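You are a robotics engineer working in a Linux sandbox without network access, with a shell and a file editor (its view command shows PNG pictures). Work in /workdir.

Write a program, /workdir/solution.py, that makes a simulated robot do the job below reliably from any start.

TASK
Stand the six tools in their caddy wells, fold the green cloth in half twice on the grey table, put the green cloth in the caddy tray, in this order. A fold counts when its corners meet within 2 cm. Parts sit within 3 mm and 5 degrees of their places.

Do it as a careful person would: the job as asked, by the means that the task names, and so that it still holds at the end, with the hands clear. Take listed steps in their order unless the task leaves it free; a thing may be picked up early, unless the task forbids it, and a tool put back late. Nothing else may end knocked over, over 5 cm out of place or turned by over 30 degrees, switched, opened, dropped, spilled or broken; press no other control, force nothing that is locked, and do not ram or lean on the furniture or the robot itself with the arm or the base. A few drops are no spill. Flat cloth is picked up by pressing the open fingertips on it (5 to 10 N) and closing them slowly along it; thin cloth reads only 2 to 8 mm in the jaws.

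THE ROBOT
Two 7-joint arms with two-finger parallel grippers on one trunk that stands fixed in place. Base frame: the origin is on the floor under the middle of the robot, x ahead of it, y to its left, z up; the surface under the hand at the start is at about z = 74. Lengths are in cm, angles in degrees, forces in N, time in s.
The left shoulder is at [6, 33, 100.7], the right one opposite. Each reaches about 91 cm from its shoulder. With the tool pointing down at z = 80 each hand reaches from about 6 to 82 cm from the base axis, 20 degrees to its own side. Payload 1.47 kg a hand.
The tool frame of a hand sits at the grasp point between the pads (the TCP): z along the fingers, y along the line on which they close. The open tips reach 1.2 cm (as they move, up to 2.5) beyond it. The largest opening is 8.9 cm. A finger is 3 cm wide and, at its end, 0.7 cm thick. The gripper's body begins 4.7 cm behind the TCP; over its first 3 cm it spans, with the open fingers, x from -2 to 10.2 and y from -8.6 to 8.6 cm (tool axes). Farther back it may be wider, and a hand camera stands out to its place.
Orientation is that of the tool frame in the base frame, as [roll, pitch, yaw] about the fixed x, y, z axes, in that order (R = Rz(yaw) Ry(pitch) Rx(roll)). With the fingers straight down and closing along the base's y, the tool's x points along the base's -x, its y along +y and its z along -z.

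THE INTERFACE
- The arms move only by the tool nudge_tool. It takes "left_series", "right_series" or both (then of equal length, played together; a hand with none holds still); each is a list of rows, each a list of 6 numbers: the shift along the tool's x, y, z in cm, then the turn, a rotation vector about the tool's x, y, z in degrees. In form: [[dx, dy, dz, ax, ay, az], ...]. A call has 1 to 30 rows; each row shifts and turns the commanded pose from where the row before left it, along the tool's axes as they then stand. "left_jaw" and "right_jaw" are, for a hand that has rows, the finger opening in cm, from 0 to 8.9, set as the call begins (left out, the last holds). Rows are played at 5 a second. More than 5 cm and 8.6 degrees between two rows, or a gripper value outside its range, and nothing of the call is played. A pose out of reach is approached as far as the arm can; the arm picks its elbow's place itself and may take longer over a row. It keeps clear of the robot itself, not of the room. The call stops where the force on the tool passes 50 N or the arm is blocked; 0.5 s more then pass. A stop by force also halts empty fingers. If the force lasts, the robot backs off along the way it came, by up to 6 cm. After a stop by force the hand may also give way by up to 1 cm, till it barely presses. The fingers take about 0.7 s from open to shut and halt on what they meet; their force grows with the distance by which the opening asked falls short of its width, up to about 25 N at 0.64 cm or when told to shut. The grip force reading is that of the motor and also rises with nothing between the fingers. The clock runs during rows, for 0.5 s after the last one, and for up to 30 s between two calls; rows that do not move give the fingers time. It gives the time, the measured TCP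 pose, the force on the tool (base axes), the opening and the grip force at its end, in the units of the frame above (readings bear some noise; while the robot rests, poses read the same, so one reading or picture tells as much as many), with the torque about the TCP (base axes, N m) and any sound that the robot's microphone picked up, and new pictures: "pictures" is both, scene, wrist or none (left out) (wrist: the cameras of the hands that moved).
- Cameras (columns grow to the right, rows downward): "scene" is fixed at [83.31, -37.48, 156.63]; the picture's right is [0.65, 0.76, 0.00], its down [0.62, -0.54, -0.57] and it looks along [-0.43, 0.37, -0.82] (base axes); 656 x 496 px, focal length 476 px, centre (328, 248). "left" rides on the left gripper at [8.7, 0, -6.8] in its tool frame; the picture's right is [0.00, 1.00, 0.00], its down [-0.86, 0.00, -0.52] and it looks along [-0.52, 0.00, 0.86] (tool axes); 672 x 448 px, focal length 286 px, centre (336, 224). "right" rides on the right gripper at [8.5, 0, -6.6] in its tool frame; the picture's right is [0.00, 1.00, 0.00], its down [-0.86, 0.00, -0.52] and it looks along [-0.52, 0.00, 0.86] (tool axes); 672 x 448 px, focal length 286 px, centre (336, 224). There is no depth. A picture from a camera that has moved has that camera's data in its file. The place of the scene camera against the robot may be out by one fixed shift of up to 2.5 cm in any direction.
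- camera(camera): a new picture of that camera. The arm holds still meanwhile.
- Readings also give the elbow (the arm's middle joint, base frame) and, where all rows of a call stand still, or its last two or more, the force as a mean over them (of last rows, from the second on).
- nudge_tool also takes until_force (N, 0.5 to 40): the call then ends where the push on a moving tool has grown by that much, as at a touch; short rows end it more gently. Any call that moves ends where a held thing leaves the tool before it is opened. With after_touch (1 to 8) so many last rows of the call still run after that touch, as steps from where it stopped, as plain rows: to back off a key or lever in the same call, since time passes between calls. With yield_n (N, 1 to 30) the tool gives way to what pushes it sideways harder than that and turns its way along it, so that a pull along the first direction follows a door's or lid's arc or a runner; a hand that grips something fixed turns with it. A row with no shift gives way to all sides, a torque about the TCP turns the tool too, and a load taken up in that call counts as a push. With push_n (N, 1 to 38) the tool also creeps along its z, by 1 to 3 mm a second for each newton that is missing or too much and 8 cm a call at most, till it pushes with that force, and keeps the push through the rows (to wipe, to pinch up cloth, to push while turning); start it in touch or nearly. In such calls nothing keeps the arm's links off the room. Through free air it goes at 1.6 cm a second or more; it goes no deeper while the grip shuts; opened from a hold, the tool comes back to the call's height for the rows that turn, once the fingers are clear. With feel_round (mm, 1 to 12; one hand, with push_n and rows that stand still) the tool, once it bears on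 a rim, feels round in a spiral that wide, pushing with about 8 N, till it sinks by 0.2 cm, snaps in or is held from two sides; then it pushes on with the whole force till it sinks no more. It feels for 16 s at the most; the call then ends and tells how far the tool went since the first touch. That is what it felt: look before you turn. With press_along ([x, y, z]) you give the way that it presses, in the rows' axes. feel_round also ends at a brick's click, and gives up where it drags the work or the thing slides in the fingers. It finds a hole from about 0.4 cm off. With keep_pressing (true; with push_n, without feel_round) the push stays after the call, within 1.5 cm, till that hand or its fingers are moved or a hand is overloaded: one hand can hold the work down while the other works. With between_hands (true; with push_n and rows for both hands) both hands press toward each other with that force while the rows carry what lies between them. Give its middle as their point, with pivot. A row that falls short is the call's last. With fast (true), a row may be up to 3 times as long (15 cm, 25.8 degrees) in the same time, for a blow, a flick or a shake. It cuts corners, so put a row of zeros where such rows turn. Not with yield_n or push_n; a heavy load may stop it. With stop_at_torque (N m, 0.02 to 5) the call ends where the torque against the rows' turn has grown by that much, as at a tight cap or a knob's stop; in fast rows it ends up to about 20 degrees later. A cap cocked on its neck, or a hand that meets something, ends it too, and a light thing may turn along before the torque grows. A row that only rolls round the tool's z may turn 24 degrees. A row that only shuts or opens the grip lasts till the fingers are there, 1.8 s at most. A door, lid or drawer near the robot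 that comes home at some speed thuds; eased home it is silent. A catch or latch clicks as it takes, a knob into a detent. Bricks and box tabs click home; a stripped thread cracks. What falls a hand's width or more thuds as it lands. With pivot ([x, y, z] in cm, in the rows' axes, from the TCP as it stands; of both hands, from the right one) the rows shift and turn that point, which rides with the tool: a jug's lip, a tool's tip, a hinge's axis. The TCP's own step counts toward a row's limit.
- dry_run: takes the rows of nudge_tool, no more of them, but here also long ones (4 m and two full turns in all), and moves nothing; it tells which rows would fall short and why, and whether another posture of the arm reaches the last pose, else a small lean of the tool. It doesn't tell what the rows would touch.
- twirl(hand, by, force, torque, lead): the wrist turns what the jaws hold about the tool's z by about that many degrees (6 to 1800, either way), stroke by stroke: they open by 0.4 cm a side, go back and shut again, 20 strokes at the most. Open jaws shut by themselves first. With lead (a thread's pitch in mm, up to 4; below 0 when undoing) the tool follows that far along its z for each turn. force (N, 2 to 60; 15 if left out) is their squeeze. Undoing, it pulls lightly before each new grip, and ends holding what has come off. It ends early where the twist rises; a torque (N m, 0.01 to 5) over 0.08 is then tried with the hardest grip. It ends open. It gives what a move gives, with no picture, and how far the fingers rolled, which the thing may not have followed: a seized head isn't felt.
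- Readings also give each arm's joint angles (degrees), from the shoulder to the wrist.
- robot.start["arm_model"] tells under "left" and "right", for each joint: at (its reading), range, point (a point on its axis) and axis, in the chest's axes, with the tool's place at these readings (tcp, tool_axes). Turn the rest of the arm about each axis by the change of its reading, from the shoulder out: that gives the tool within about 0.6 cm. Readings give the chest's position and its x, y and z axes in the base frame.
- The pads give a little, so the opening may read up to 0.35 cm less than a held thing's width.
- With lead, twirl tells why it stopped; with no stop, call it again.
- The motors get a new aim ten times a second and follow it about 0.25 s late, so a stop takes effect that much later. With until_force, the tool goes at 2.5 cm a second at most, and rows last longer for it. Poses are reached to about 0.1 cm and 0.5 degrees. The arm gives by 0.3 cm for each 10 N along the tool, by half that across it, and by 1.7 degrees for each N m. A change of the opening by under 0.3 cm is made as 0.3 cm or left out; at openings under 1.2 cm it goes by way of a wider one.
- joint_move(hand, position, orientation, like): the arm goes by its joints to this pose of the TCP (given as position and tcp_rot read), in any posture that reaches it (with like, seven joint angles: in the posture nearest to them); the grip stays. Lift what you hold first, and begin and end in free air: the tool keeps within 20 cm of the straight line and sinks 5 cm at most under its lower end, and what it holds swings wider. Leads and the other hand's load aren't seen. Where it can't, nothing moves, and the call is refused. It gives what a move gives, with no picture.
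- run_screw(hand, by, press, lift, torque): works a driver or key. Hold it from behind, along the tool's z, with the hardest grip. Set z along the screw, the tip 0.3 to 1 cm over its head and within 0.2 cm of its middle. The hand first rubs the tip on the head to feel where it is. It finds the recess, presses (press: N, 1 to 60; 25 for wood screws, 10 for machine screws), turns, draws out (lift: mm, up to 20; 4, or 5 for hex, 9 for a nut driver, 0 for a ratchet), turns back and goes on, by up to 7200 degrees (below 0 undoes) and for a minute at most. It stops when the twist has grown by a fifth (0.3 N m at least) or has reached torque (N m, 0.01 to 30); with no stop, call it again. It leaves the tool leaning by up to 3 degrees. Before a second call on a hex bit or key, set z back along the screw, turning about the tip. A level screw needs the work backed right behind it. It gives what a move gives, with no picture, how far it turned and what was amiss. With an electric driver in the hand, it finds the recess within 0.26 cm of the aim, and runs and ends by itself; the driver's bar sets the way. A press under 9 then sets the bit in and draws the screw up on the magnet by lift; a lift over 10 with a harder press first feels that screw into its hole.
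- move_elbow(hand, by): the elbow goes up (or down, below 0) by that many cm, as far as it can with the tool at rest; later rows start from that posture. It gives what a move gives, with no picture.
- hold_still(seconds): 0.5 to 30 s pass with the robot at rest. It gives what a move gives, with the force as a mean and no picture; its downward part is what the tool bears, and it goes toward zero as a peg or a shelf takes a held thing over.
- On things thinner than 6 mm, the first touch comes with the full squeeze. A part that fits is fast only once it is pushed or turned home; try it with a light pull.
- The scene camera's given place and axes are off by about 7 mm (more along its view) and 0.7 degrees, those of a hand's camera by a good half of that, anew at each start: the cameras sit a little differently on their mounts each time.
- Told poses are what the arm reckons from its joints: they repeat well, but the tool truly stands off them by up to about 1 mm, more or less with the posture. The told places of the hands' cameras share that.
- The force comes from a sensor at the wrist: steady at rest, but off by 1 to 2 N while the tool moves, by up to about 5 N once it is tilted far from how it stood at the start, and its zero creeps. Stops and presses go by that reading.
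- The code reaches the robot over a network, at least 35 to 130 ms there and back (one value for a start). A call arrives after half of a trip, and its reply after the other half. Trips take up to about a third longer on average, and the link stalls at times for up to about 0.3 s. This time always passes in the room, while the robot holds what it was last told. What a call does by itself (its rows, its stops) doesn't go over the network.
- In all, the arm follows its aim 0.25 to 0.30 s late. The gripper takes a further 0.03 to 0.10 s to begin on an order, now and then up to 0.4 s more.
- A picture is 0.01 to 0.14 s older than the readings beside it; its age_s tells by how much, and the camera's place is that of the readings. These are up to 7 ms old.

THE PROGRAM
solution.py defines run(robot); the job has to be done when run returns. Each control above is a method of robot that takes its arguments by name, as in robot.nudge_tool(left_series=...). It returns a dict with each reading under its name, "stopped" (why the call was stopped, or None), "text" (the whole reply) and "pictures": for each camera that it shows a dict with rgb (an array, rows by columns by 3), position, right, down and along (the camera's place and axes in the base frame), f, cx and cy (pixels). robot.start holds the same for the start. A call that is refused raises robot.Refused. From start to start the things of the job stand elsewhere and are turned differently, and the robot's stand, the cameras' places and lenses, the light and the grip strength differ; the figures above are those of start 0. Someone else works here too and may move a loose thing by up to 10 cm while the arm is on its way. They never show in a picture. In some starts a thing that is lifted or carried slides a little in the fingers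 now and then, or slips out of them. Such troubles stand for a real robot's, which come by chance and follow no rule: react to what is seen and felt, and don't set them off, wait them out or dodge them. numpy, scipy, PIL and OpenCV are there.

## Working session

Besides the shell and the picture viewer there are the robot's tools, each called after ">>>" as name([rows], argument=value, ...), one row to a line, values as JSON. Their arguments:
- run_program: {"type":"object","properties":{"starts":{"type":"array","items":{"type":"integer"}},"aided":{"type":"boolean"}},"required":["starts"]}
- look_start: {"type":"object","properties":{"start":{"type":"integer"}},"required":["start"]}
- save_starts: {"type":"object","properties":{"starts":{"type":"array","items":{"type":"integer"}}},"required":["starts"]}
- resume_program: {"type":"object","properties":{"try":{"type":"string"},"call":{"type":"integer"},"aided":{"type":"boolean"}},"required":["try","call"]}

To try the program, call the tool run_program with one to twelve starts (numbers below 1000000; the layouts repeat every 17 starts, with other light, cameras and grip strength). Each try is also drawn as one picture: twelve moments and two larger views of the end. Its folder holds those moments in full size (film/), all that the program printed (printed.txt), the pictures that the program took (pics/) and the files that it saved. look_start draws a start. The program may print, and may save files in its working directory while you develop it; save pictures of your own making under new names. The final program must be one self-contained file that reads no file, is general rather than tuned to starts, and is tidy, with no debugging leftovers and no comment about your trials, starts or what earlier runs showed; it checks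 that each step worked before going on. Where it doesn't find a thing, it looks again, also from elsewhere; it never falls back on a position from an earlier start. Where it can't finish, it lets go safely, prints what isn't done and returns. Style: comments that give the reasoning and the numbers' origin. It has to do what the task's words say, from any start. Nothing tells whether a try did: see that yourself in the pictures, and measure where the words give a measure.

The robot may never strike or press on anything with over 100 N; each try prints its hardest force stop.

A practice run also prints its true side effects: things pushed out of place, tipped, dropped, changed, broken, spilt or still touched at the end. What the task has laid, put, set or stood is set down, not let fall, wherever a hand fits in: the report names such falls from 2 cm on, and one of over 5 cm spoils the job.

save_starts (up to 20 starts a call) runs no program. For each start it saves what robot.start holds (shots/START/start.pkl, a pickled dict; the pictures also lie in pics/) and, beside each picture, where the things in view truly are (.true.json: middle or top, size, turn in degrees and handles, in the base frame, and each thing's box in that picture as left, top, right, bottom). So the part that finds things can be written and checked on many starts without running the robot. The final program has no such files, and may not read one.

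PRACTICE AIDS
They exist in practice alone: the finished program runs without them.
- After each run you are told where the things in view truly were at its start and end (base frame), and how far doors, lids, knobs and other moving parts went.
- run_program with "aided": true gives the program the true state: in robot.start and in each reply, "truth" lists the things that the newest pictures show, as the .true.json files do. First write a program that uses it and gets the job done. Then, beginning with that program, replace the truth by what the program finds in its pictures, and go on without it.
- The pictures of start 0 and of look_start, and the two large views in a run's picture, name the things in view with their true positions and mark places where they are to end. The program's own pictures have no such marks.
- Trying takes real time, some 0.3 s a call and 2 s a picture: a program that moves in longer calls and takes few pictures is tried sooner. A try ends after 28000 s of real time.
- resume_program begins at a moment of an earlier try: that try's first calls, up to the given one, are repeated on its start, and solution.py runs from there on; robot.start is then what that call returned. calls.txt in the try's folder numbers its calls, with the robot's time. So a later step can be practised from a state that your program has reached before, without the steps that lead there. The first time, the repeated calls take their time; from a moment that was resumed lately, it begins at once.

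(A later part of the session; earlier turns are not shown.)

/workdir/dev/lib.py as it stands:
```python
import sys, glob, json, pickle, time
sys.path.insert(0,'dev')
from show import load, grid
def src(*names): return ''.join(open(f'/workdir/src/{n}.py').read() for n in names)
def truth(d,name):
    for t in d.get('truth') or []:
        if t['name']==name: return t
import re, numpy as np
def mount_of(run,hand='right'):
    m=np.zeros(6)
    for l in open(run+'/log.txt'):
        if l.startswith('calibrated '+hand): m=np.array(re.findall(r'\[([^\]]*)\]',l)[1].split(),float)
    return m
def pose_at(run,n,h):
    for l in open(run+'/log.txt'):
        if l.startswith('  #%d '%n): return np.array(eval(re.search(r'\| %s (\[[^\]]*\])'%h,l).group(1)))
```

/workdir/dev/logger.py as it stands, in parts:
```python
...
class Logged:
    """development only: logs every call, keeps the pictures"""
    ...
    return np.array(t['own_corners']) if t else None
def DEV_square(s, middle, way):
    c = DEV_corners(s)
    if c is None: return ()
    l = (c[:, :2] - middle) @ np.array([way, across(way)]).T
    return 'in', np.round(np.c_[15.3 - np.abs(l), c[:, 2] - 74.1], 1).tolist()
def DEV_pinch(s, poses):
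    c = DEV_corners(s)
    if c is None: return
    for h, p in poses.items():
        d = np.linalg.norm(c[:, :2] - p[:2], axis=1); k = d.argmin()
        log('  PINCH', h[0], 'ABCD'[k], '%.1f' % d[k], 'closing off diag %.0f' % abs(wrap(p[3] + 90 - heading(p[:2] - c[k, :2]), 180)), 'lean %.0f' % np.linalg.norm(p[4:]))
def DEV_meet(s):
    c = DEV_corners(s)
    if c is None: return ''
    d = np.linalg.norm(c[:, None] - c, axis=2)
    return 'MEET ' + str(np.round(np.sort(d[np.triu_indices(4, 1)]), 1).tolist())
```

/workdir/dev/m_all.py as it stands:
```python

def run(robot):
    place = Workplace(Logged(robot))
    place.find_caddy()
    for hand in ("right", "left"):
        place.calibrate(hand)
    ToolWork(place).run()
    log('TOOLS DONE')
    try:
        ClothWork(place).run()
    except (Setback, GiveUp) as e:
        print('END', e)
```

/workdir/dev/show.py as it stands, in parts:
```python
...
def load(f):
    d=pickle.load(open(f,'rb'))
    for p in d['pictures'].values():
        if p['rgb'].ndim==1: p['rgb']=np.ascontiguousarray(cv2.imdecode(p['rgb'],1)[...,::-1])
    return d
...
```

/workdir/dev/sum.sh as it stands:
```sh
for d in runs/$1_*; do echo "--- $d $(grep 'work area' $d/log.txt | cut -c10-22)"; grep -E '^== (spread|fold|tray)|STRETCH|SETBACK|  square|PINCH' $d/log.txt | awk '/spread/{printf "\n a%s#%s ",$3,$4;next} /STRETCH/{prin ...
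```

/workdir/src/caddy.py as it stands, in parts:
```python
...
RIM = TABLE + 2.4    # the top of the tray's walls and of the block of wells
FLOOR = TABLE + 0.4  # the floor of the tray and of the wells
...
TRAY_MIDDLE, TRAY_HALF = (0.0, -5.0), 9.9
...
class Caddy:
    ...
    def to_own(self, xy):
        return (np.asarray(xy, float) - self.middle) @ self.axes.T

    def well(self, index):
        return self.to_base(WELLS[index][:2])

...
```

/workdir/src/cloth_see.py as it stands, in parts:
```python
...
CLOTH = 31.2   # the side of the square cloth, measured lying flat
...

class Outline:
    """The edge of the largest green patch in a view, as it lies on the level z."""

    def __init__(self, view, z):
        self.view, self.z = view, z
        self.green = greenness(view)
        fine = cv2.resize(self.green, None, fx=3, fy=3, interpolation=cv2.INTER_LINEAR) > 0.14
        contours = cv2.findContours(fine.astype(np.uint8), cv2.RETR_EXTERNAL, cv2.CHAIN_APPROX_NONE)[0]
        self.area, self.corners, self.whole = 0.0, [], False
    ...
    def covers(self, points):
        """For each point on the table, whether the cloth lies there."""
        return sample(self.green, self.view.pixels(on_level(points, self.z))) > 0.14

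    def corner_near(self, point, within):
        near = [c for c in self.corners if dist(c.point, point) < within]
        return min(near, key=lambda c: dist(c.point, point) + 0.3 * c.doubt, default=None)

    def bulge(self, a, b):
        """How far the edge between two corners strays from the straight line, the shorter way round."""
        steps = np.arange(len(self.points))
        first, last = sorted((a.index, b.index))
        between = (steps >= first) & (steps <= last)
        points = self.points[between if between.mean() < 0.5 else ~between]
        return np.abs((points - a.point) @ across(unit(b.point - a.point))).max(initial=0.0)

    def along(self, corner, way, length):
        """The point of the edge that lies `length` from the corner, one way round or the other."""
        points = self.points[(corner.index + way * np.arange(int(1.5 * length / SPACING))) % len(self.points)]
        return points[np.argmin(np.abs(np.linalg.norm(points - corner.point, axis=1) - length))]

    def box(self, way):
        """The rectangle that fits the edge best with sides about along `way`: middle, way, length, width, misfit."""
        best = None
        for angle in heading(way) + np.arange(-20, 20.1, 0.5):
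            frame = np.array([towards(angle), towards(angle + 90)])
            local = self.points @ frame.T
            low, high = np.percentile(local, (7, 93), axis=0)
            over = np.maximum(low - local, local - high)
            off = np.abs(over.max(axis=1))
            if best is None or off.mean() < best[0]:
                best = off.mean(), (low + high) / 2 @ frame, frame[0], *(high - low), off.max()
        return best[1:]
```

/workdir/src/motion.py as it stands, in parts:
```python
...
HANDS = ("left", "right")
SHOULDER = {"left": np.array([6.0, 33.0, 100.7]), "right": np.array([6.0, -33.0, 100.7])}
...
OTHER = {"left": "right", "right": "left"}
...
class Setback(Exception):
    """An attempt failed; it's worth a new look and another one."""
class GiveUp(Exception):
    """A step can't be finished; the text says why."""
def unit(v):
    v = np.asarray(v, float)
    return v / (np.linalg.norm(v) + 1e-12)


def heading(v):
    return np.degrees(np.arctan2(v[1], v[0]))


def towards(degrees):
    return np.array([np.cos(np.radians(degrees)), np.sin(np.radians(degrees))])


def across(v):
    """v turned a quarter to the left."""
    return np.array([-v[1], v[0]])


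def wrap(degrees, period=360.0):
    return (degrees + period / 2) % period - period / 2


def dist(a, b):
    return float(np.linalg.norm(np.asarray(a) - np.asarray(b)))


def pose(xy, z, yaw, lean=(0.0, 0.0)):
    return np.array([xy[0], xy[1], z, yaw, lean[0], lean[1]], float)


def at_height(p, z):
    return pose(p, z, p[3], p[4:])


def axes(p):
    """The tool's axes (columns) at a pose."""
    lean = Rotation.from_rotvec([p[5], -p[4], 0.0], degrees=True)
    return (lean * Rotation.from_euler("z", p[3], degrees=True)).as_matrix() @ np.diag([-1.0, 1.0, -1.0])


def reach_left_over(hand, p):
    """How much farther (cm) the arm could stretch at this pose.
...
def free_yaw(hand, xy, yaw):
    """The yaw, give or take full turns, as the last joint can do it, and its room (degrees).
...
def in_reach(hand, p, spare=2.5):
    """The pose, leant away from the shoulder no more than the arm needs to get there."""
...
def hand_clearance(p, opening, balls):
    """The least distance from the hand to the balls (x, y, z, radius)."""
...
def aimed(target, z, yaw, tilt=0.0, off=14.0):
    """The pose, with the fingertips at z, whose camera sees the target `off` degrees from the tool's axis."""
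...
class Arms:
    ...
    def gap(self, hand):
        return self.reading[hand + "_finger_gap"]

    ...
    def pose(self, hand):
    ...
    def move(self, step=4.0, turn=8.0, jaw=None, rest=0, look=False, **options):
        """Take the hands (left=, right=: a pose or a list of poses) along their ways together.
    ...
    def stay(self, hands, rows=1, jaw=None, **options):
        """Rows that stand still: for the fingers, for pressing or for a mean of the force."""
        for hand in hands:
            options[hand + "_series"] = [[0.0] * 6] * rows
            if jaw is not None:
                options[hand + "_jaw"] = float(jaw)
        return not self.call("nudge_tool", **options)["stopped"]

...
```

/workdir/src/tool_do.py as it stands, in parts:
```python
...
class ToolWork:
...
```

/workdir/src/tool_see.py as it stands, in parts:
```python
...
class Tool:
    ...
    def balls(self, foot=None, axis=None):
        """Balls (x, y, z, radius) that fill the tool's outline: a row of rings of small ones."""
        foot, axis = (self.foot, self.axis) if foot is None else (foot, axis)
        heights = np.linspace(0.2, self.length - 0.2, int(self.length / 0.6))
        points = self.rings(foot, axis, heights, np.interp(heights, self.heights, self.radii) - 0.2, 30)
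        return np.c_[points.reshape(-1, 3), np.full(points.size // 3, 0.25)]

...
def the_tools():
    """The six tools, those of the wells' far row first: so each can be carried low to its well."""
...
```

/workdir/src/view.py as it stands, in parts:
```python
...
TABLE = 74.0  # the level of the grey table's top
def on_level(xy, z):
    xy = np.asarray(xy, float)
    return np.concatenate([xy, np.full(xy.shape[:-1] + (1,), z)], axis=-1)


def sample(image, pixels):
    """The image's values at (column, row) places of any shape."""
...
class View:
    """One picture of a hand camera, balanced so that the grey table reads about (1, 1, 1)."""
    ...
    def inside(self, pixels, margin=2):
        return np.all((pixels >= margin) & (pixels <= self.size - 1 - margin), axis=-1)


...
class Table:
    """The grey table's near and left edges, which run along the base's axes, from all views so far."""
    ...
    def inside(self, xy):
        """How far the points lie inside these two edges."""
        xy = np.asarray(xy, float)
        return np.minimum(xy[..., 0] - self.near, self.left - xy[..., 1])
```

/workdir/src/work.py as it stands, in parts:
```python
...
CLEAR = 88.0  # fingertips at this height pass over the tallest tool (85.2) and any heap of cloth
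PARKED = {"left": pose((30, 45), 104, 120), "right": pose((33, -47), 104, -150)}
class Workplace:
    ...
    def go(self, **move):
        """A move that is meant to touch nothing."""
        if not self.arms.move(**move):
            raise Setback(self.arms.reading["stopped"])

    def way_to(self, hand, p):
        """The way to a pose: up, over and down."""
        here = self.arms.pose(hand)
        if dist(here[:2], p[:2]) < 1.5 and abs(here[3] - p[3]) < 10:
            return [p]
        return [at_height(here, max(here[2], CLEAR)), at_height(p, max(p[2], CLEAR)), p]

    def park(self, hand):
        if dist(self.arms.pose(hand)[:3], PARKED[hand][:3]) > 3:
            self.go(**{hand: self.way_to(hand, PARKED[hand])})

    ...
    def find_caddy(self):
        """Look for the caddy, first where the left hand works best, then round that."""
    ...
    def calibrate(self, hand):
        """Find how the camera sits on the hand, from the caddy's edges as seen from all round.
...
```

```bash
cd /workdir && cat > src/cloth_do.py <<'E'


# ---------------------------------------------------------------------------
# Spreading the cloth, folding it and putting it in the tray
#
# Cloth that hangs and is then laid down with a drag lies flat, and its own
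# corners trail. So the heap is lifted by two tips and laid, then by the corners
# that trailed, till it's open. It's folded in the same way: lifted by its
# middle line, the halves hang together and their corners trail together.
# ---------------------------------------------------------------------------

AHEAD = np.array([1.0, 0.0])
RIGHT = np.array([0.0, -1.0])
LAY_YAWS = {"left": (10, 170), "right": (-320, -160)}  # the cameras keep off the caddy and off each other
STAND_BY = pose((34, 14), 102, 90)
LAYER = 0.12  # one pinched layer opens the fingers by 0.14 to 0.3 cm, two by about 0.5
STEPS = 30


class ClothWork:
    def __init__(self, place):
        self.place, self.arms = place, place.arms
        self.chance = np.random.default_rng(0)
        self.held = set()
        self.folds, self.fold_way = 0, RIGHT  # the folds made so far, and the way that the last one faces
        self.laid_at = None                   # the x at which the hands last let the spread cloth go
        self.widest, self.luck = 0.0, 0.0
        corners = place.caddy.corners()
        rim = np.vstack([np.linspace(a, b, 20) for a, b in zip(corners, np.roll(corners, 1, axis=0))])
        self.balls = np.vstack([np.c_[on_level(rim, RIM - 0.5), np.full(len(rim), 0.5)]]
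                               + [tool.balls() for tool in place.tools if tool.foot is not None])

        # The cloth is laid to the right of a line that passes the caddy. The left hand goes
        # along that line, leaning over the caddy where its arm is too short.
        self.start = max(place.table.near + 4.5, 26)
        self.line = min(corners[:, 1].min() - 6.5, -14)
        while min(hand_clearance(in_reach("left", pose((x, self.line), TABLE + 1, yaw)), 3, self.balls)
                  for x in self.start + np.arange(0, 36, 2) for yaw in (10, 90, 170)) < 1.5:
            self.line -= 0.5
        self.where = np.array([45.0, self.line - 14])
        log('work area', self.start, self.line)  # DEV

    # Looking

    def look(self):
        """The cloth's outline from straight above, by the right hand's camera; whole, if that can be had."""
        place = self.place
        z = (112.0, 104.0, 98.0)[self.folds]
        elsewhere = [(45, self.line - 20), place.caddy.middle, (62, self.line - 20), (42, self.line - 45)]
        for attempt in range(6):
            outside = place.caddy.outside(self.where)
            if outside < 6 or self.where[1] > -12:
                place.park("left")
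            elif self.arms.pose("left")[1] < STAND_BY[1] - 3:
                place.go(left=place.way_to("left", STAND_BY))
            view = place.look("right", aimed(on_level(self.where, TABLE), z, -180, tilt=18, off=17))
            outline = Outline(view, (TABLE if outside > 0 else FLOOR) + 0.12 * 2 ** self.folds)
            if outline.area > 40:
                self.where = outline.middle
                if outline.whole or attempt >= 2:
                    return outline
                z = min(z + 6, 118)
            elif elsewhere:
                self.where, z = np.array(elsewhere.pop(0)), 114
        raise GiveUp("I can't find the cloth")

    # Taking hold and letting go

    def pinch_pose(self, hand, point, closing, opening, partner=None, level=TABLE):
        """The best pose for a pinch at the point that closes along the heading: its merit, and the pose.

        Out of easy reach the hand leans, but only about the closing line, so that
        both fingers bear on the cloth; they do so with their inner corners then.
        """
        side = towards(closing + 90)
        side *= np.sign(side @ (point - SHOULDER[hand][:2]))
        options = []
        for turn in (90, -90):
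            yaw, room = free_yaw(hand, point, closing + turn)
            for lean in range(0, 26, 2):
                p = pose(point + 1.3 * min(lean / 6, 1) * side, level, yaw, lean * side)
                if reach_left_over(hand, p) > 1:
                    break
            merit = -0.08 * lean - 0.15 * max(40 - room, 0) - 0.004 * abs(yaw - np.clip(yaw, *LAY_YAWS[hand]))
            merit -= 10 * max(0.8 - hand_clearance(p, opening, self.balls), 0)
            merit -= 5 * max(1 - reach_left_over(hand, p), 0) + 5 * max(1 - self.place.table.inside(point), 0)
            if partner is not None:
                # Neither the camera nor the forearm may come near the other hand.
                merit -= 0.4 * max(19 - dist(point - 8 * towards(yaw), partner), 0)
                arm = np.linspace(SHOULDER[hand][:2], point, 20)
                merit -= 0.7 * max(15 - np.linalg.norm(arm - partner, axis=1).min(), 0)
            options.append((merit, p))
        return max(options, key=lambda option: option[0])

    def corner_pose(self, hand, corner, partner):
        """A pinch just inside a corner, best with its crease nearly along the line that halves the corner.

        A crease across the tip stays in the cloth as a dog-ear, so such a pinch is set deeper.
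        """
        options = []
        for turn in (25, -25, 0, 45, -45, 70, -70, 90):
            depth = np.clip(0.6 + 1.9 / np.tan(np.radians(corner.angle / 2)), 2.7 + abs(turn) / 60, 4.3)
            point = corner.point + depth * corner.inward
            merit, p = self.pinch_pose(hand, point, heading(corner.inward) + 90 + turn, 3.5, partner)
            options.append((merit - 1.5 * ((abs(turn) - 20) / 70) ** 2, p))
        return max(options, key=lambda option: option[0])

    def holds(self, hand, layers=1):
        """Whether the fingers have that many layers; empty ones shut further, or don't squeeze."""
        return self.arms.gap(hand) > LAYER * (2 * layers - 1) and self.arms.reading[hand + "_grip_force"] > 1.5

    def pinch(self, poses, before, attempts=((3.5, 6), (4.2, 10)), layers=1):
        """Pinch the cloth at the poses (by hand), if it still lies as the outline `before` shows it.

        Each attempt is an opening and a push.
        """
        place, arms = self.place, self.arms
        place.go(**{hand: [in_reach(hand, p, 1) for p in place.way_to(hand, at_height(poses[hand], TABLE + 11))]
                    for hand in poses}, jaw=attempts[0][0], rest=1, look=True)
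        for hand, p in poses.items():
            log('  same', hand, before.agreement(Outline(place.view(hand), before.z), p[:2]))  # DEV
            if before.agreement(Outline(place.view(hand), before.z), p[:2]) < 0.75:
                raise Setback("the cloth isn't where it was")
        DEV_pinch(self, poses)  # DEV
        for opening, push in attempts:
            over = {hand: at_height(p, p[2] + 2.5) for hand, p in poses.items()}
            arms.move(**over, jaw=opening, step=1.5, until_force=4)
            if any(dist(arms.pose(hand)[:2], p[:2]) > 0.6 or arms.pose(hand)[2] > p[2] + 3 for hand, p in over.items()):
                raise Setback("a hand doesn't get to the cloth")
            arms.move(**{hand: at_height(p, p[2] - 0.5) for hand, p in poses.items()}, step=0.45, until_force=3)
            arms.stay(poses, 2, push_n=push)
            arms.stay(poses, 1, jaw=0, push_n=push)
            self.held |= set(poses)
            log('  GRIP', opening, push, *[arms.gap(hand) for hand in poses])  # DEV
            missed = {hand: p for hand, p in poses.items() if not self.holds(hand, layers)}
            if missed:
                # Opened on the cloth, the fingers spread out again what they've gathered.
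                arms.stay(missed, 1, jaw=opening, push_n=push)
                self.held -= set(missed)
            arms.move(**{hand: at_height(arms.pose(hand), p[2] + 1.5) for hand, p in poses.items()}, step=1)
            poses = missed
            if not missed:
                return
        raise Setback("the fingers missed the cloth")

    def carry(self, **move):
        """A move with the cloth in the fingers."""
        self.place.go(**move)
        if any(self.arms.gap(hand) < 0.09 for hand in self.held):
            raise Setback("the cloth slipped out")

    def release(self, way=np.zeros(2), opening=3.0):
        """Open, draw the fingers off the cloth along `way`, and rise."""
        poses = {hand: self.arms.pose(hand) for hand in self.held}
        if poses:
            self.arms.stay(poses, jaw=opening)
            self.held = set()
            self.arms.move(**{hand: [in_reach(hand, pose(p[:2] + share * way, p[2] + rise, p[3], p[4:]), 1)
                                     for share, rise in ((1, 0.2), (1.5, 4))] for hand, p in poses.items()}, step=1.5)

    def put_down(self):
        """After a setback: set down what is still held, so that it doesn't fall, and let go."""
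        arms, ways = self.arms, {}
        for hand in self.held:
            p = arms.pose(hand)
            if p[2] > TABLE + 4 and arms.gap(hand) > 0.09:
                xy = (self.start + 14, min(p[1], self.line - 3 - 15 * (hand == "right")))
                high = TABLE + 44 if self.place.caddy.outside(p[:2]) < 4 else p[2]
                ways[hand] = [in_reach(hand, pose(*way, p[3])) for way in ((p, high), (xy, high), (xy, TABLE + 2))]
                self.where = np.array(xy)
        if len(ways) == 1 and OTHER[next(iter(ways))] in self.held:
            empty = OTHER[next(iter(ways))]
            arms.move(**{empty: self.place.way_to(empty, PARKED[empty])})
        if ways:
            arms.move(**ways, step=3)
        self.release()

    # Spreading

    def lift_side_by_side(self, x, z, spare):
        """Bring the hands up onto the line across at x, `spare` closer together; returns their yaws."""
        left, right = self.arms.pose("left"), self.arms.pose("right")
        apart, turn = dist(left[:2], right[:2]), wrap(-90 - heading(right[:2] - left[:2]))
        yaws = [np.clip(p[3] + turn, *LAY_YAWS[hand]) for hand, p in zip(HANDS, (left, right))]
        ways = {"left": [], "right": []}
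        for share, rise in ((0, 0.3), (0.25, 0.7), (0.5, 1), (0.75, 1), (1, 1)):
            xy = left[:2] + share * ((x, self.line) - left[:2])
            reach = max(apart - spare, min(apart, 20)) * towards(-90 - (1 - share) * turn)
            for hand, p, yaw, point in zip(HANDS, (left, right), yaws, (xy, xy + reach)):
                ways[hand].append(in_reach(hand, pose(point, p[2] + rise * (z - p[2]), p[3] + share * (yaw - p[3]))))
        self.carry(**ways, step=3, rest=1)
        return yaws

    def stretch_and_lay(self, way):
        """Hang the cloth taut between the hands and lay it away from the robot (way 1) or toward it (-1)."""
        arms = self.arms
        yaws = self.lift_side_by_side(self.start + (4 if way > 0 else 22), TABLE + 35, spare=2)
        wide = arms.pose("right")
        wide[1] = self.line - 44
        arms.move(right=wide, step=0.5, until_force=2)
        apart = dist(arms.pose("left")[:3], arms.pose("right")[:3]) - 0.5
        log('STRETCH', apart, arms.gap('left'), arms.gap('right'), way)  # DEV
        # Held along a side (27 cm apart) it hangs 30 cm deep, held across (38 cm) 22 cm. Then it
        # will lie as a triangle, and the left hand has to get at its corner again.
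        hang = np.interp(apart, (31, 38), (30, 23))
        way = -1 if apart > 33 else way
        first = self.start + (hang + 4) * (way < 0)
        path = [(0, hang + 2), (3, hang - 1), (hang / 2 + 4, hang / 2 - 1), (hang + 1.5, 1.6), (hang + 4, 0.9)]
        ways = {hand: [in_reach(hand, pose((first + way * on, y), TABLE + z, yaw)) for on, z in path]
                for hand, y, yaw in zip(HANDS, (self.line, self.line - apart), yaws)}
        self.carry(**{hand: poses[0] for hand, poses in ways.items()}, step=3, rest=2)
        self.carry(**{hand: poses[1:] for hand, poses in ways.items()}, step=2.5)
        self.release(way * AHEAD)
        self.laid_at = first + way * (hang + 4)
        self.where = np.array([self.laid_at - way * hang / 2, self.line - apart / 2])

    def was_held(self, point):
        return self.laid_at is not None and abs(point[0] - self.laid_at) < 6

    def best_pair(self, outline):
        """The poses at the two tips that promise most, and the way to lay the cloth from them."""
        options = []
        for a, b in itertools.permutations(outline.corners, 2):
            apart = dist(a.point, b.point)
            if apart > 19 and -140 < heading(b.point - a.point) < 20:
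                left_merit, left = self.corner_pose("left", a, b.point)
                right_merit, right = self.corner_pose("right", b, a.point)
                if min(left_merit, right_merit) > -4:
                    # Best are the two ends of one side; a tip that was held last may be only a fold.
                    whole_side = np.exp(-((apart - CLOTH) / 2) ** 2 - (outline.bulge(a, b) / 2) ** 2)
                    merit = left_merit + right_merit + 3 * whole_side + 0.15 * min(apart, 2 * CLOTH - apart)
                    merit -= sum(min(tip.doubt, 3) + self.was_held(tip.point) for tip in (a, b))
                    # Held by a whole side, it's laid the same way up, else that side stays turned over.
                    beyond = (outline.points.mean(axis=0) - a.point) @ across(b.point - a.point) > 0
                    log('  pair', a.point, b.point, np.array([apart, left_merit, right_merit, a.doubt, b.doubt, whole_side, merit]))  # DEV
                    options.append((merit + self.luck * self.chance.normal(), {"left": left, "right": right},
                                    -1 if whole_side > 0.2 and beyond else 1))
        return max(options, key=lambda option: option[0], default=(0, None, 0))[1:]

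    def fetch(self, outline):
        """With the right hand alone, lift the cloth and lay it out to the right from where the left can reach."""
        options = []
        for edge in outline.points[::15]:
            inward = unit(outline.middle - edge)
            point = edge + 3 * inward
            level = self.place.caddy.level(point)
            if outline.covers(point) and all(self.place.caddy.level(point + 3 * way) == level
                                             for way in towards(np.arange(0, 360, 45)).T):
                options.append(self.pinch_pose("right", point, heading(inward) + 90, 4.2, level=level))
        merit, p = max(options, key=lambda option: option[0] + self.chance.normal(), default=(-9, None))
        if merit < -4:
            raise GiveUp("I can't get at the cloth")
        self.pinch({"right": p}, outline)
        start, yaw = np.array([self.start + 6, self.line - 2]), np.clip(p[3], *LAY_YAWS["right"])
        self.carry(right=[in_reach("right", at_height(p, TABLE + 46)), pose(start, TABLE + 46, yaw)], step=3, rest=2)
        self.carry(right=[pose(start, TABLE + 36, yaw), pose(start + 36 * RIGHT, TABLE + 1.5, yaw)], step=3)
        self.where, self.laid_at = start + 18 * RIGHT, None
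        self.release(RIGHT)

    def spread(self, outline):
        """Lay the cloth out once more."""
        # Lays that open it no further may keep the same fold in it, so then the choice is varied.
        self.luck = 0.0 if outline.area > self.widest + 30 else self.luck + 0.3
        self.widest = max(self.widest, outline.area)
        poses, way = self.best_pair(outline)
        if poses is None or self.luck > 1.6 or self.place.caddy.outside(outline.points).min() < -3:
            self.widest = 0.0
            self.fetch(outline)
        else:
            self.pinch(poses, outline)
            self.stretch_and_lay(way)

    def drag(self, outline, shift):
        """Slide the flat cloth over the table by the edge that leads."""
        way = unit(shift)
        edge = outline.points[np.argmin(np.abs(wrap(heading((outline.points - outline.middle).T) - heading(way))))]
        merit, p = self.pinch_pose("right", edge - 2.5 * way, heading(way) + 90, 3.5)
        if merit < -4:
            return self.spread(outline)
        self.pinch({"right": p}, outline)
        self.carry(right=pose(p[:2] + shift + 1.5 * way, TABLE + 0.8, p[3], p[4:]), step=1.5)
        self.where, self.laid_at = outline.middle + shift, self.laid_at and self.laid_at + shift[0]
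        self.release(way)

    # Folding

    def middle_line(self, outline):
        """The middles of the left and right sides, if the cloth lies open.

        Ripples shorten a side, and they lie where it was held: so it's measured from the end that trailed.
        """
        if outline.area < 0.92 * CLOTH ** 2:
            return None
        box, ends = outline.box(RIGHT), []
        log('  square', np.array([heading(box.way), box.length, box.width, box.misfit]), *DEV_square(self, box.middle, box.way))  # DEV
        if max(abs(box.length - CLOTH), abs(box.width - CLOTH)) > 1.3 or box.misfit > 2.5:
            return None
        for side in (-1, 1):
            near, far = (box.edge(1, end, side * (box.length / 2 - 7), 4.5, side * box.length / 2) for end in (-1, 1))
            short = CLOTH - (far - near)
            log('   side', np.array([near, far, short]))  # DEV
            if abs(short) > 2:
                return None
            along = (near + far) / 2 + 0.3
            along += 0.45 * short * sum(end * self.was_held(box.to_base((0, end * box.width / 2))) for end in (-1, 1))
            ends.append(box.to_base((box.edge(0, side, along, 2.5), along)))
        return ends

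    def lay_fold(self, ends, way, yaws):
        """Lay the hanging halves along `way`, so that the hands end at `ends`, and let go.

        They hang 14.5 cm; an 8 cm drag draws both straight, and the lean tips the fold over forward.
        """
        path = ((-22.5, 17.5, 0), (-20.5, 14.5, 0), (-13.5, 11.5, 0), (-2, 1.8, 20), (0, 0.8, 20))
        ways = {hand: [in_reach(hand, pose(xy + on * way, TABLE + z, yaws[hand], -lean * way)) for on, z, lean in path]
                for hand, xy in ends.items()}
        self.carry(**{hand: poses[0] for hand, poses in ways.items()}, step=3, rest=2)
        self.carry(**{hand: poses[1:] for hand, poses in ways.items()}, step=2)
        self.release(2.5 * way, opening=1.5)
        self.where, self.laid_at = np.mean(list(ends.values()), axis=0) - 7 * way, None
        self.folds, self.fold_way = self.folds + 1, way

    def fold_once(self, outline, ends):
        """Both hands lift the middle line by its ends."""
        line = unit(ends[1] - ends[0])
        merits, poses = zip(*(self.pinch_pose(hand, end + 1.3 * inward, heading(line) + 90, 3, other)
                              for hand, end, other, inward in zip(HANDS, ends, ends[::-1], (line, -line))))
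        log('  fold merits', merits)  # DEV
        if min(merits) < -2.5:
            return self.drag(outline, (self.start + 14, self.line) - ends[0])
        self.pinch(dict(zip(HANDS, poses)), outline, ((3, 6), (3.6, 10)))
        apart = dist(self.arms.pose("left")[:2], self.arms.pose("right")[:2]) - 0.2
        x = self.start + 9
        yaws = self.lift_side_by_side(x + 22.5, TABLE + 17.5, spare=0.2)
        self.lay_fold({"left": np.array([x, self.line]), "right": np.array([x, self.line - apart])},
                      -AHEAD, dict(zip(HANDS, yaws)))

    def fold_again(self, outline, box):
        """The doubled cloth is stiff enough to hang square from one pinch in its middle."""
        way = across(box.way)
        p = self.pinch_pose("right", box.middle, heading(way), 5)[1]
        self.pinch({"right": p}, outline, DOUBLE, layers=2)
        self.carry(right=at_height(p, TABLE + 17.5), step=2)
        way *= np.sign(way @ RIGHT)
        self.lay_fold({"right": box.middle + 13 * way}, way, {"right": p[3]})

    def put_in_tray(self, outline, box):
        """Lift the folded cloth by the middle of its last fold and lay it in the tray."""
        place, caddy = self.place, self.place.caddy
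        tray = caddy.to_base(TRAY_MIDDLE)
        grip = self.pinch_pose("right", box.to_base((box.length / 2 - 1.2, 0)), heading(box.way), 4)[1]
        # It's drawn in over a wall, which turns its lower edge back as the table would.
        path = ((-12.5, 19), (-12.5, 15.6), (-6, 13.5), (4.5, 2.6), (6.6, 1.1))
        options = []
        for drawn, turn in itertools.product(caddy.yaw + np.array([0, 90, 180]), (90, -90)):
            yaw, room = free_yaw("right", tray, drawn + turn)
            poses = [in_reach("right", pose(tray + on * towards(drawn), FLOOR + z, yaw)) for on, z in path]
            clearance = min(hand_clearance(p, 2.5, self.balls) for p in poses)
            merit = 3 * min(clearance, 1) + 0.05 * min(room, 60) - 0.1 * max(np.linalg.norm(p[4:]) for p in poses)
            options.append((merit - 0.003 * abs(yaw - grip[3]), poses, towards(drawn)))
        _, poses, way = max(options, key=lambda option: option[0])
        place.park("left")
        self.pinch({"right": grip}, outline, ((4, 6), (5, 10)), layers=2)
        high = CLEAR + CLOTH / 2
        self.carry(right=[at_height(grip, high), in_reach("right", at_height(poses[0], high)), poses[0]],
                   step=2.5, turn=5, rest=2, look=True)
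        self.carry(right=poses[1:], step=1.5, look=True)
        self.release(opening=2.5)
        self.where, self.fold_way = tray, way

    def run(self):
        for _ in range(STEPS):
            try:
                outline = self.look()
                box = outline.box(self.fold_way)
                log('== %s' % ('spread', 'fold1', 'fold2')[self.folds], round(outline.area), *[np.array([box.length, box.width, box.misfit]), DEV_meet(self), self.place.caddy.to_own(box.middle)][:3 * self.folds], self.arms.robot.n)  # DEV
                if self.folds == 2 and self.place.caddy.outside(box.middle) < 0:  # DEV
                    return  # DEV
                if self.folds and (box.misfit > 2.5 or box.length > 18):
                    raise GiveUp('bad fold')  # DEV
                    self.folds = 0
                if self.folds == 2:
                    self.put_in_tray(outline, box)
                elif self.folds == 1:
                    self.fold_again(outline, box)
                elif (ends := self.middle_line(outline)) is not None:
                    self.fold_once(outline, ends)
                else:
                    self.spread(outline)
            except Setback as setback:
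                log('SETBACK', setback)  # DEV
                self.put_down()
        raise GiveUp("the cloth won't lie as it should")
E
python3 - <<'E'
s=open('/workdir/src/cloth_see.py').read()
i=s.index('    def corner_near('); j=s.index('    def bulge(')
s=s[:i]+'''    def agreement(self, other, point):
        """The share of the spots round the point, as far as the other outline's view shows them, on which both agree."""
        spots = point + np.array(list(itertools.product(np.arange(-4, 4.1, 0.5), repeat=2)))
        pixels = other.view.pixels(on_level(spots, self.z))
        spots = spots[other.view.inside(pixels) & (sample(other.view.clear, pixels) > 0.5)]
        return np.mean(self.covers(spots) == other.covers(spots))

'''+s[j:]
i=s.index('    def along(')
s=s[:i]+'''    def box(self, way):
        """The rectangle that fits the edge best, with its first axis about along `way`."""
        boxes = [Box(self.points, towards(heading(way) + turn)) for turn in np.arange(-44, 45, 4)]
        rough = min(boxes, key=lambda box: box.off.mean()).way
        boxes = [Box(self.points, towards(heading(rough) + turn)) for turn in np.arange(-3, 3.1, 0.5)]
        return min(boxes, key=lambda box: box.off.mean())
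'''
s=s.replace('class Outline:','''class Box:
    """A rectangle round an outline's points, leaving out the few that jut most. Its length lies along `way`."""

    def __init__(self, points, way):
        self.way, self.axes = way, np.array([way, across(way)])
        low, high = np.percentile(points @ self.axes.T, (7, 93), axis=0)
        self.middle, self.size = (low + high) / 2 @ self.axes, high - low
        self.length, self.width = self.size
        self.points = (points - self.middle) @ self.axes.T
        self.off = np.abs((np.abs(self.points) - self.size / 2).max(axis=1))
        self.misfit = self.off.max()

    def to_base(self, local):
        return self.middle + np.asarray(local, float) @ self.axes

    def edge(self, axis, end, round_about, within, at=None):
        """Where the outline truly crosses that axis at one end (1 or -1), by a line through a stretch of it."""
        out, along = self.points[:, axis], self.points[:, 1 - axis]
        stretch = (end * out > 0) & (np.abs(along - round_about) < within)
        return np.polyval(np.polyfit(along[stretch], out[stretch], 1), round_about if at is None else at)


class Outline:''')
open('/workdir/src/cloth_see.py','w').write(s)
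s=open('/workdir/src/work.py').read()
s=s.replace('''            raise Setback(self.arms.reading["stopped"])
''','''            raise Setback(self.arms.reading["stopped"])
        for hand in HANDS:
            if hand in move and dist(self.arms.pose(hand)[:3], np.atleast_2d(move[hand])[-1, :3]) > 2.5:
                raise Setback(f"the {hand} arm doesn't get there")
''')
open('/workdir/src/work.py','w').write(s)
open('/workdir/dev/m_all.py','w').write('''
STEPS = 12
def run(robot):
    global DOUBLE
    place = Workplace(Logged(robot))
    place.find_caddy()
    for hand in ("right", "left"):
        place.calibrate(hand)
    ToolWork(place).run()
    log('TOOLS DONE')
    k = int(abs(place.caddy.middle[0]) * 1000) % 3
    DOUBLE = [[(4.5, 6), (4.5, 15)], [(3, 15), (4.5, 15)], [(4.5, 11), (4.5, 4)]][k] + [(6, 10), (4.5, 25), (6, 25), (7.5, 10)]
    try:
        ClothWork(place).run()
    except (Setback, GiveUp) as e:
        print('END', e)
''')
open('/workdir/dev/sum.sh','w').write(r'''for d in runs/$1_*; do echo "--- $d $(grep 'work area' $d/log.txt | cut -c10-22)"; sed -n '/work area/,$p' $d/log.txt | grep -E '^== (spread|fold|tray)|STRETCH|SETBACK|  square|PINCH|GRIP|   side' | awk '/spread/{printf "\n a%s#%s ",$3,$4;next} /STRETCH/{printf "(%.0f w%s) ",$2,$5;next} /SETBACK/{printf "SB:%s ",substr($0,9,36);next} /PINCH/{if($4<9)printf "%s%s%s/%s°L%s ",$2,$3,$4,$8,$10;next} /GRIP/{printf "[%s/%sN %s %s] ",$2,$3,$4,$5;next} /   side/{printf "short%s ",$NF;next} {gsub(/  +/," ");gsub(/, /,",");printf "\n %s ",$0}'; echo; done | grep -v '^$'
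''')
E
cd /workdir; sed -i 's/^def DEV_square(s, middle, way):/def DEV_square(s, middle, way):/' dev/logger.py; python3 dev/build.py dev/m_all.py
cat > dev/t_plan.py <<'E'
from lib import *
exec(src('motion','view','caddy','tool_see','cloth_see','work','tool_do','cloth_do'))
np.set_printoptions(precision=2,suppress=True,linewidth=200)
def log(*a):
    if 'pair' not in a[0]: print(*a)
DEV_square=lambda *a:()
class P: pass
for s,n in ((4,37),(9,37),(2,76),(11,57),(6,78),(0,64)):
    r=f'runs/013_start{s}'; d=load(f'{r}/r{n:03d}.pkl')
    l=[l for l in open(r+'/log.txt') if l.startswith('calibrated')][0]
    p=P(); p.arms=None; p.caddy=Caddy(np.array(re.findall(r'\[([^\]]*)\]',l)[0].split(),float)); p.tools=the_tools(); p.table=Table(); p.table.near=float(l.split()[-2]); p.table.left=30
    for x in p.tools: x.foot=on_level(p.caddy.well(x.well),FLOOR)
    print(r); t0=time.time(); c=ClothWork(p); c.laid_at=c.start; o=Outline(View(d['pictures']['right'],mount_of(r)),74.1); print(c.best_pair(o),time.time()-t0)
    e=c.middle_line(o); print(e)
    if e: print(c.pinch_pose('left',e[0]+1.3*RIGHT,0,3,e[1]))
E
python3 dev/t_plan.py
```

```text
1611 lines
runs/013_start4
work area 28.5 -26.549689338708156
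({'left': array([ 53.02, -22.53,  74.  ,  92.25,   0.16,  -4.  ]), 'right': array([  53.36,  -47.9 ,   74.  , -206.48,    0.  ,   -0.  ])}, 1) 0.20151495933532715
  square [-86.5   31.34  31.09   1.47]
   side [-15.57  15.52   0.11]
   side [-15.61  14.25   1.34]
[array([ 39.88, -20.14]), array([ 40.58, -51.36])]
(np.float64(-9.002831395133517), array([ 39.88, -21.44,  74.  ,  90.  ,  -0.  ,  -0.  ]))
runs/013_start9
work area 26 -24.73095175015936
({'left': array([ 51.27, -20.24,  74.  ,  67.72,  -0.  ,  -0.  ]), 'right': array([  51.02,  -45.84,   74.  , -186.86,    0.  ,   -0.  ])}, 1) 0.18941020965576172
  square [-89.    31.18  30.84   1.38]
   side [-15.54  15.27   0.39]
   side [-15.47  14.92   0.81]
[array([ 38.05, -18.55]), array([ 38.27, -49.6 ])]
(np.float64(-5.909817202139555), array([ 38.05, -19.85,  74.  ,  90.  ,  -0.  ,  -0.  ]))
runs/013_start2
work area 26 -14
({'left': array([ 24.57, -13.89,  74.  , 163.61,   0.  ,  -0.  ]), 'right': array([  51.27,  -12.97,   74.  , -291.48,    0.  ,    0.  ])}, 1) 0.1845231056213379
  square [-87.    29.46  31.12   1.77]
None
runs/013_start11
work area 26 -14
({'left': array([ 51.41, -12.17,  74.  ,  71.12,  -0.  ,  -0.  ]), 'right': array([  51.27,  -38.61,   74.  , -202.28,    0.  ,   -0.  ])}, 1) 0.13046765327453613
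  square [-87.    31.    30.69   1.44]
   side [-14.86  15.42   0.92]
   side [-15.28  13.97   1.95]
[array([ 38.31, -11.4 ]), array([ 38.51, -41.9 ])]
(np.float64(-0.0), array([ 38.31, -12.7 ,  74.  ,  90.  ,  -0.  ,  -0.  ]))
runs/013_start6
work area 28.5 -14.562148052234804
({'left': array([ 53.88, -13.83,  74.  ,  74.81,  -0.  ,  -0.  ]), 'right': array([  54.12,  -41.07,   74.  , -200.51,    0.  ,   -0.  ])}, 1) 0.13009190559387207
  square [-87.5   31.25  30.81   0.81]
   side [-15.44  15.66   0.1 ]
   side [-14.97  14.6    1.63]
[array([ 40.85, -12.37]), array([ 41.22, -43.23])]
(np.float64(-0.0), array([ 40.85, -13.67,  74.  ,  90.  ,  -0.  ,  -0.  ]))
runs/013_start0
work area 29.0 -14
({'left': array([ 53.76, -12.87,  74.  ,  68.69,  -0.  ,  -0.  ]), 'right': array([  55.12,  -40.03,   74.  , -206.21,    0.  ,   -0.  ])}, 1) 0.12855195999145508
  square [-88.    31.41  30.77   1.05]
   side [-15.16  14.88   1.16]
   side [-15.43  15.56   0.22]
[array([ 40.48, -11.38]), array([ 42.2 , -42.43])]
(np.float64(-0.0), array([ 40.48, -12.68,  74.  ,  90.  ,  -0.  ,  -0.  ]))
```

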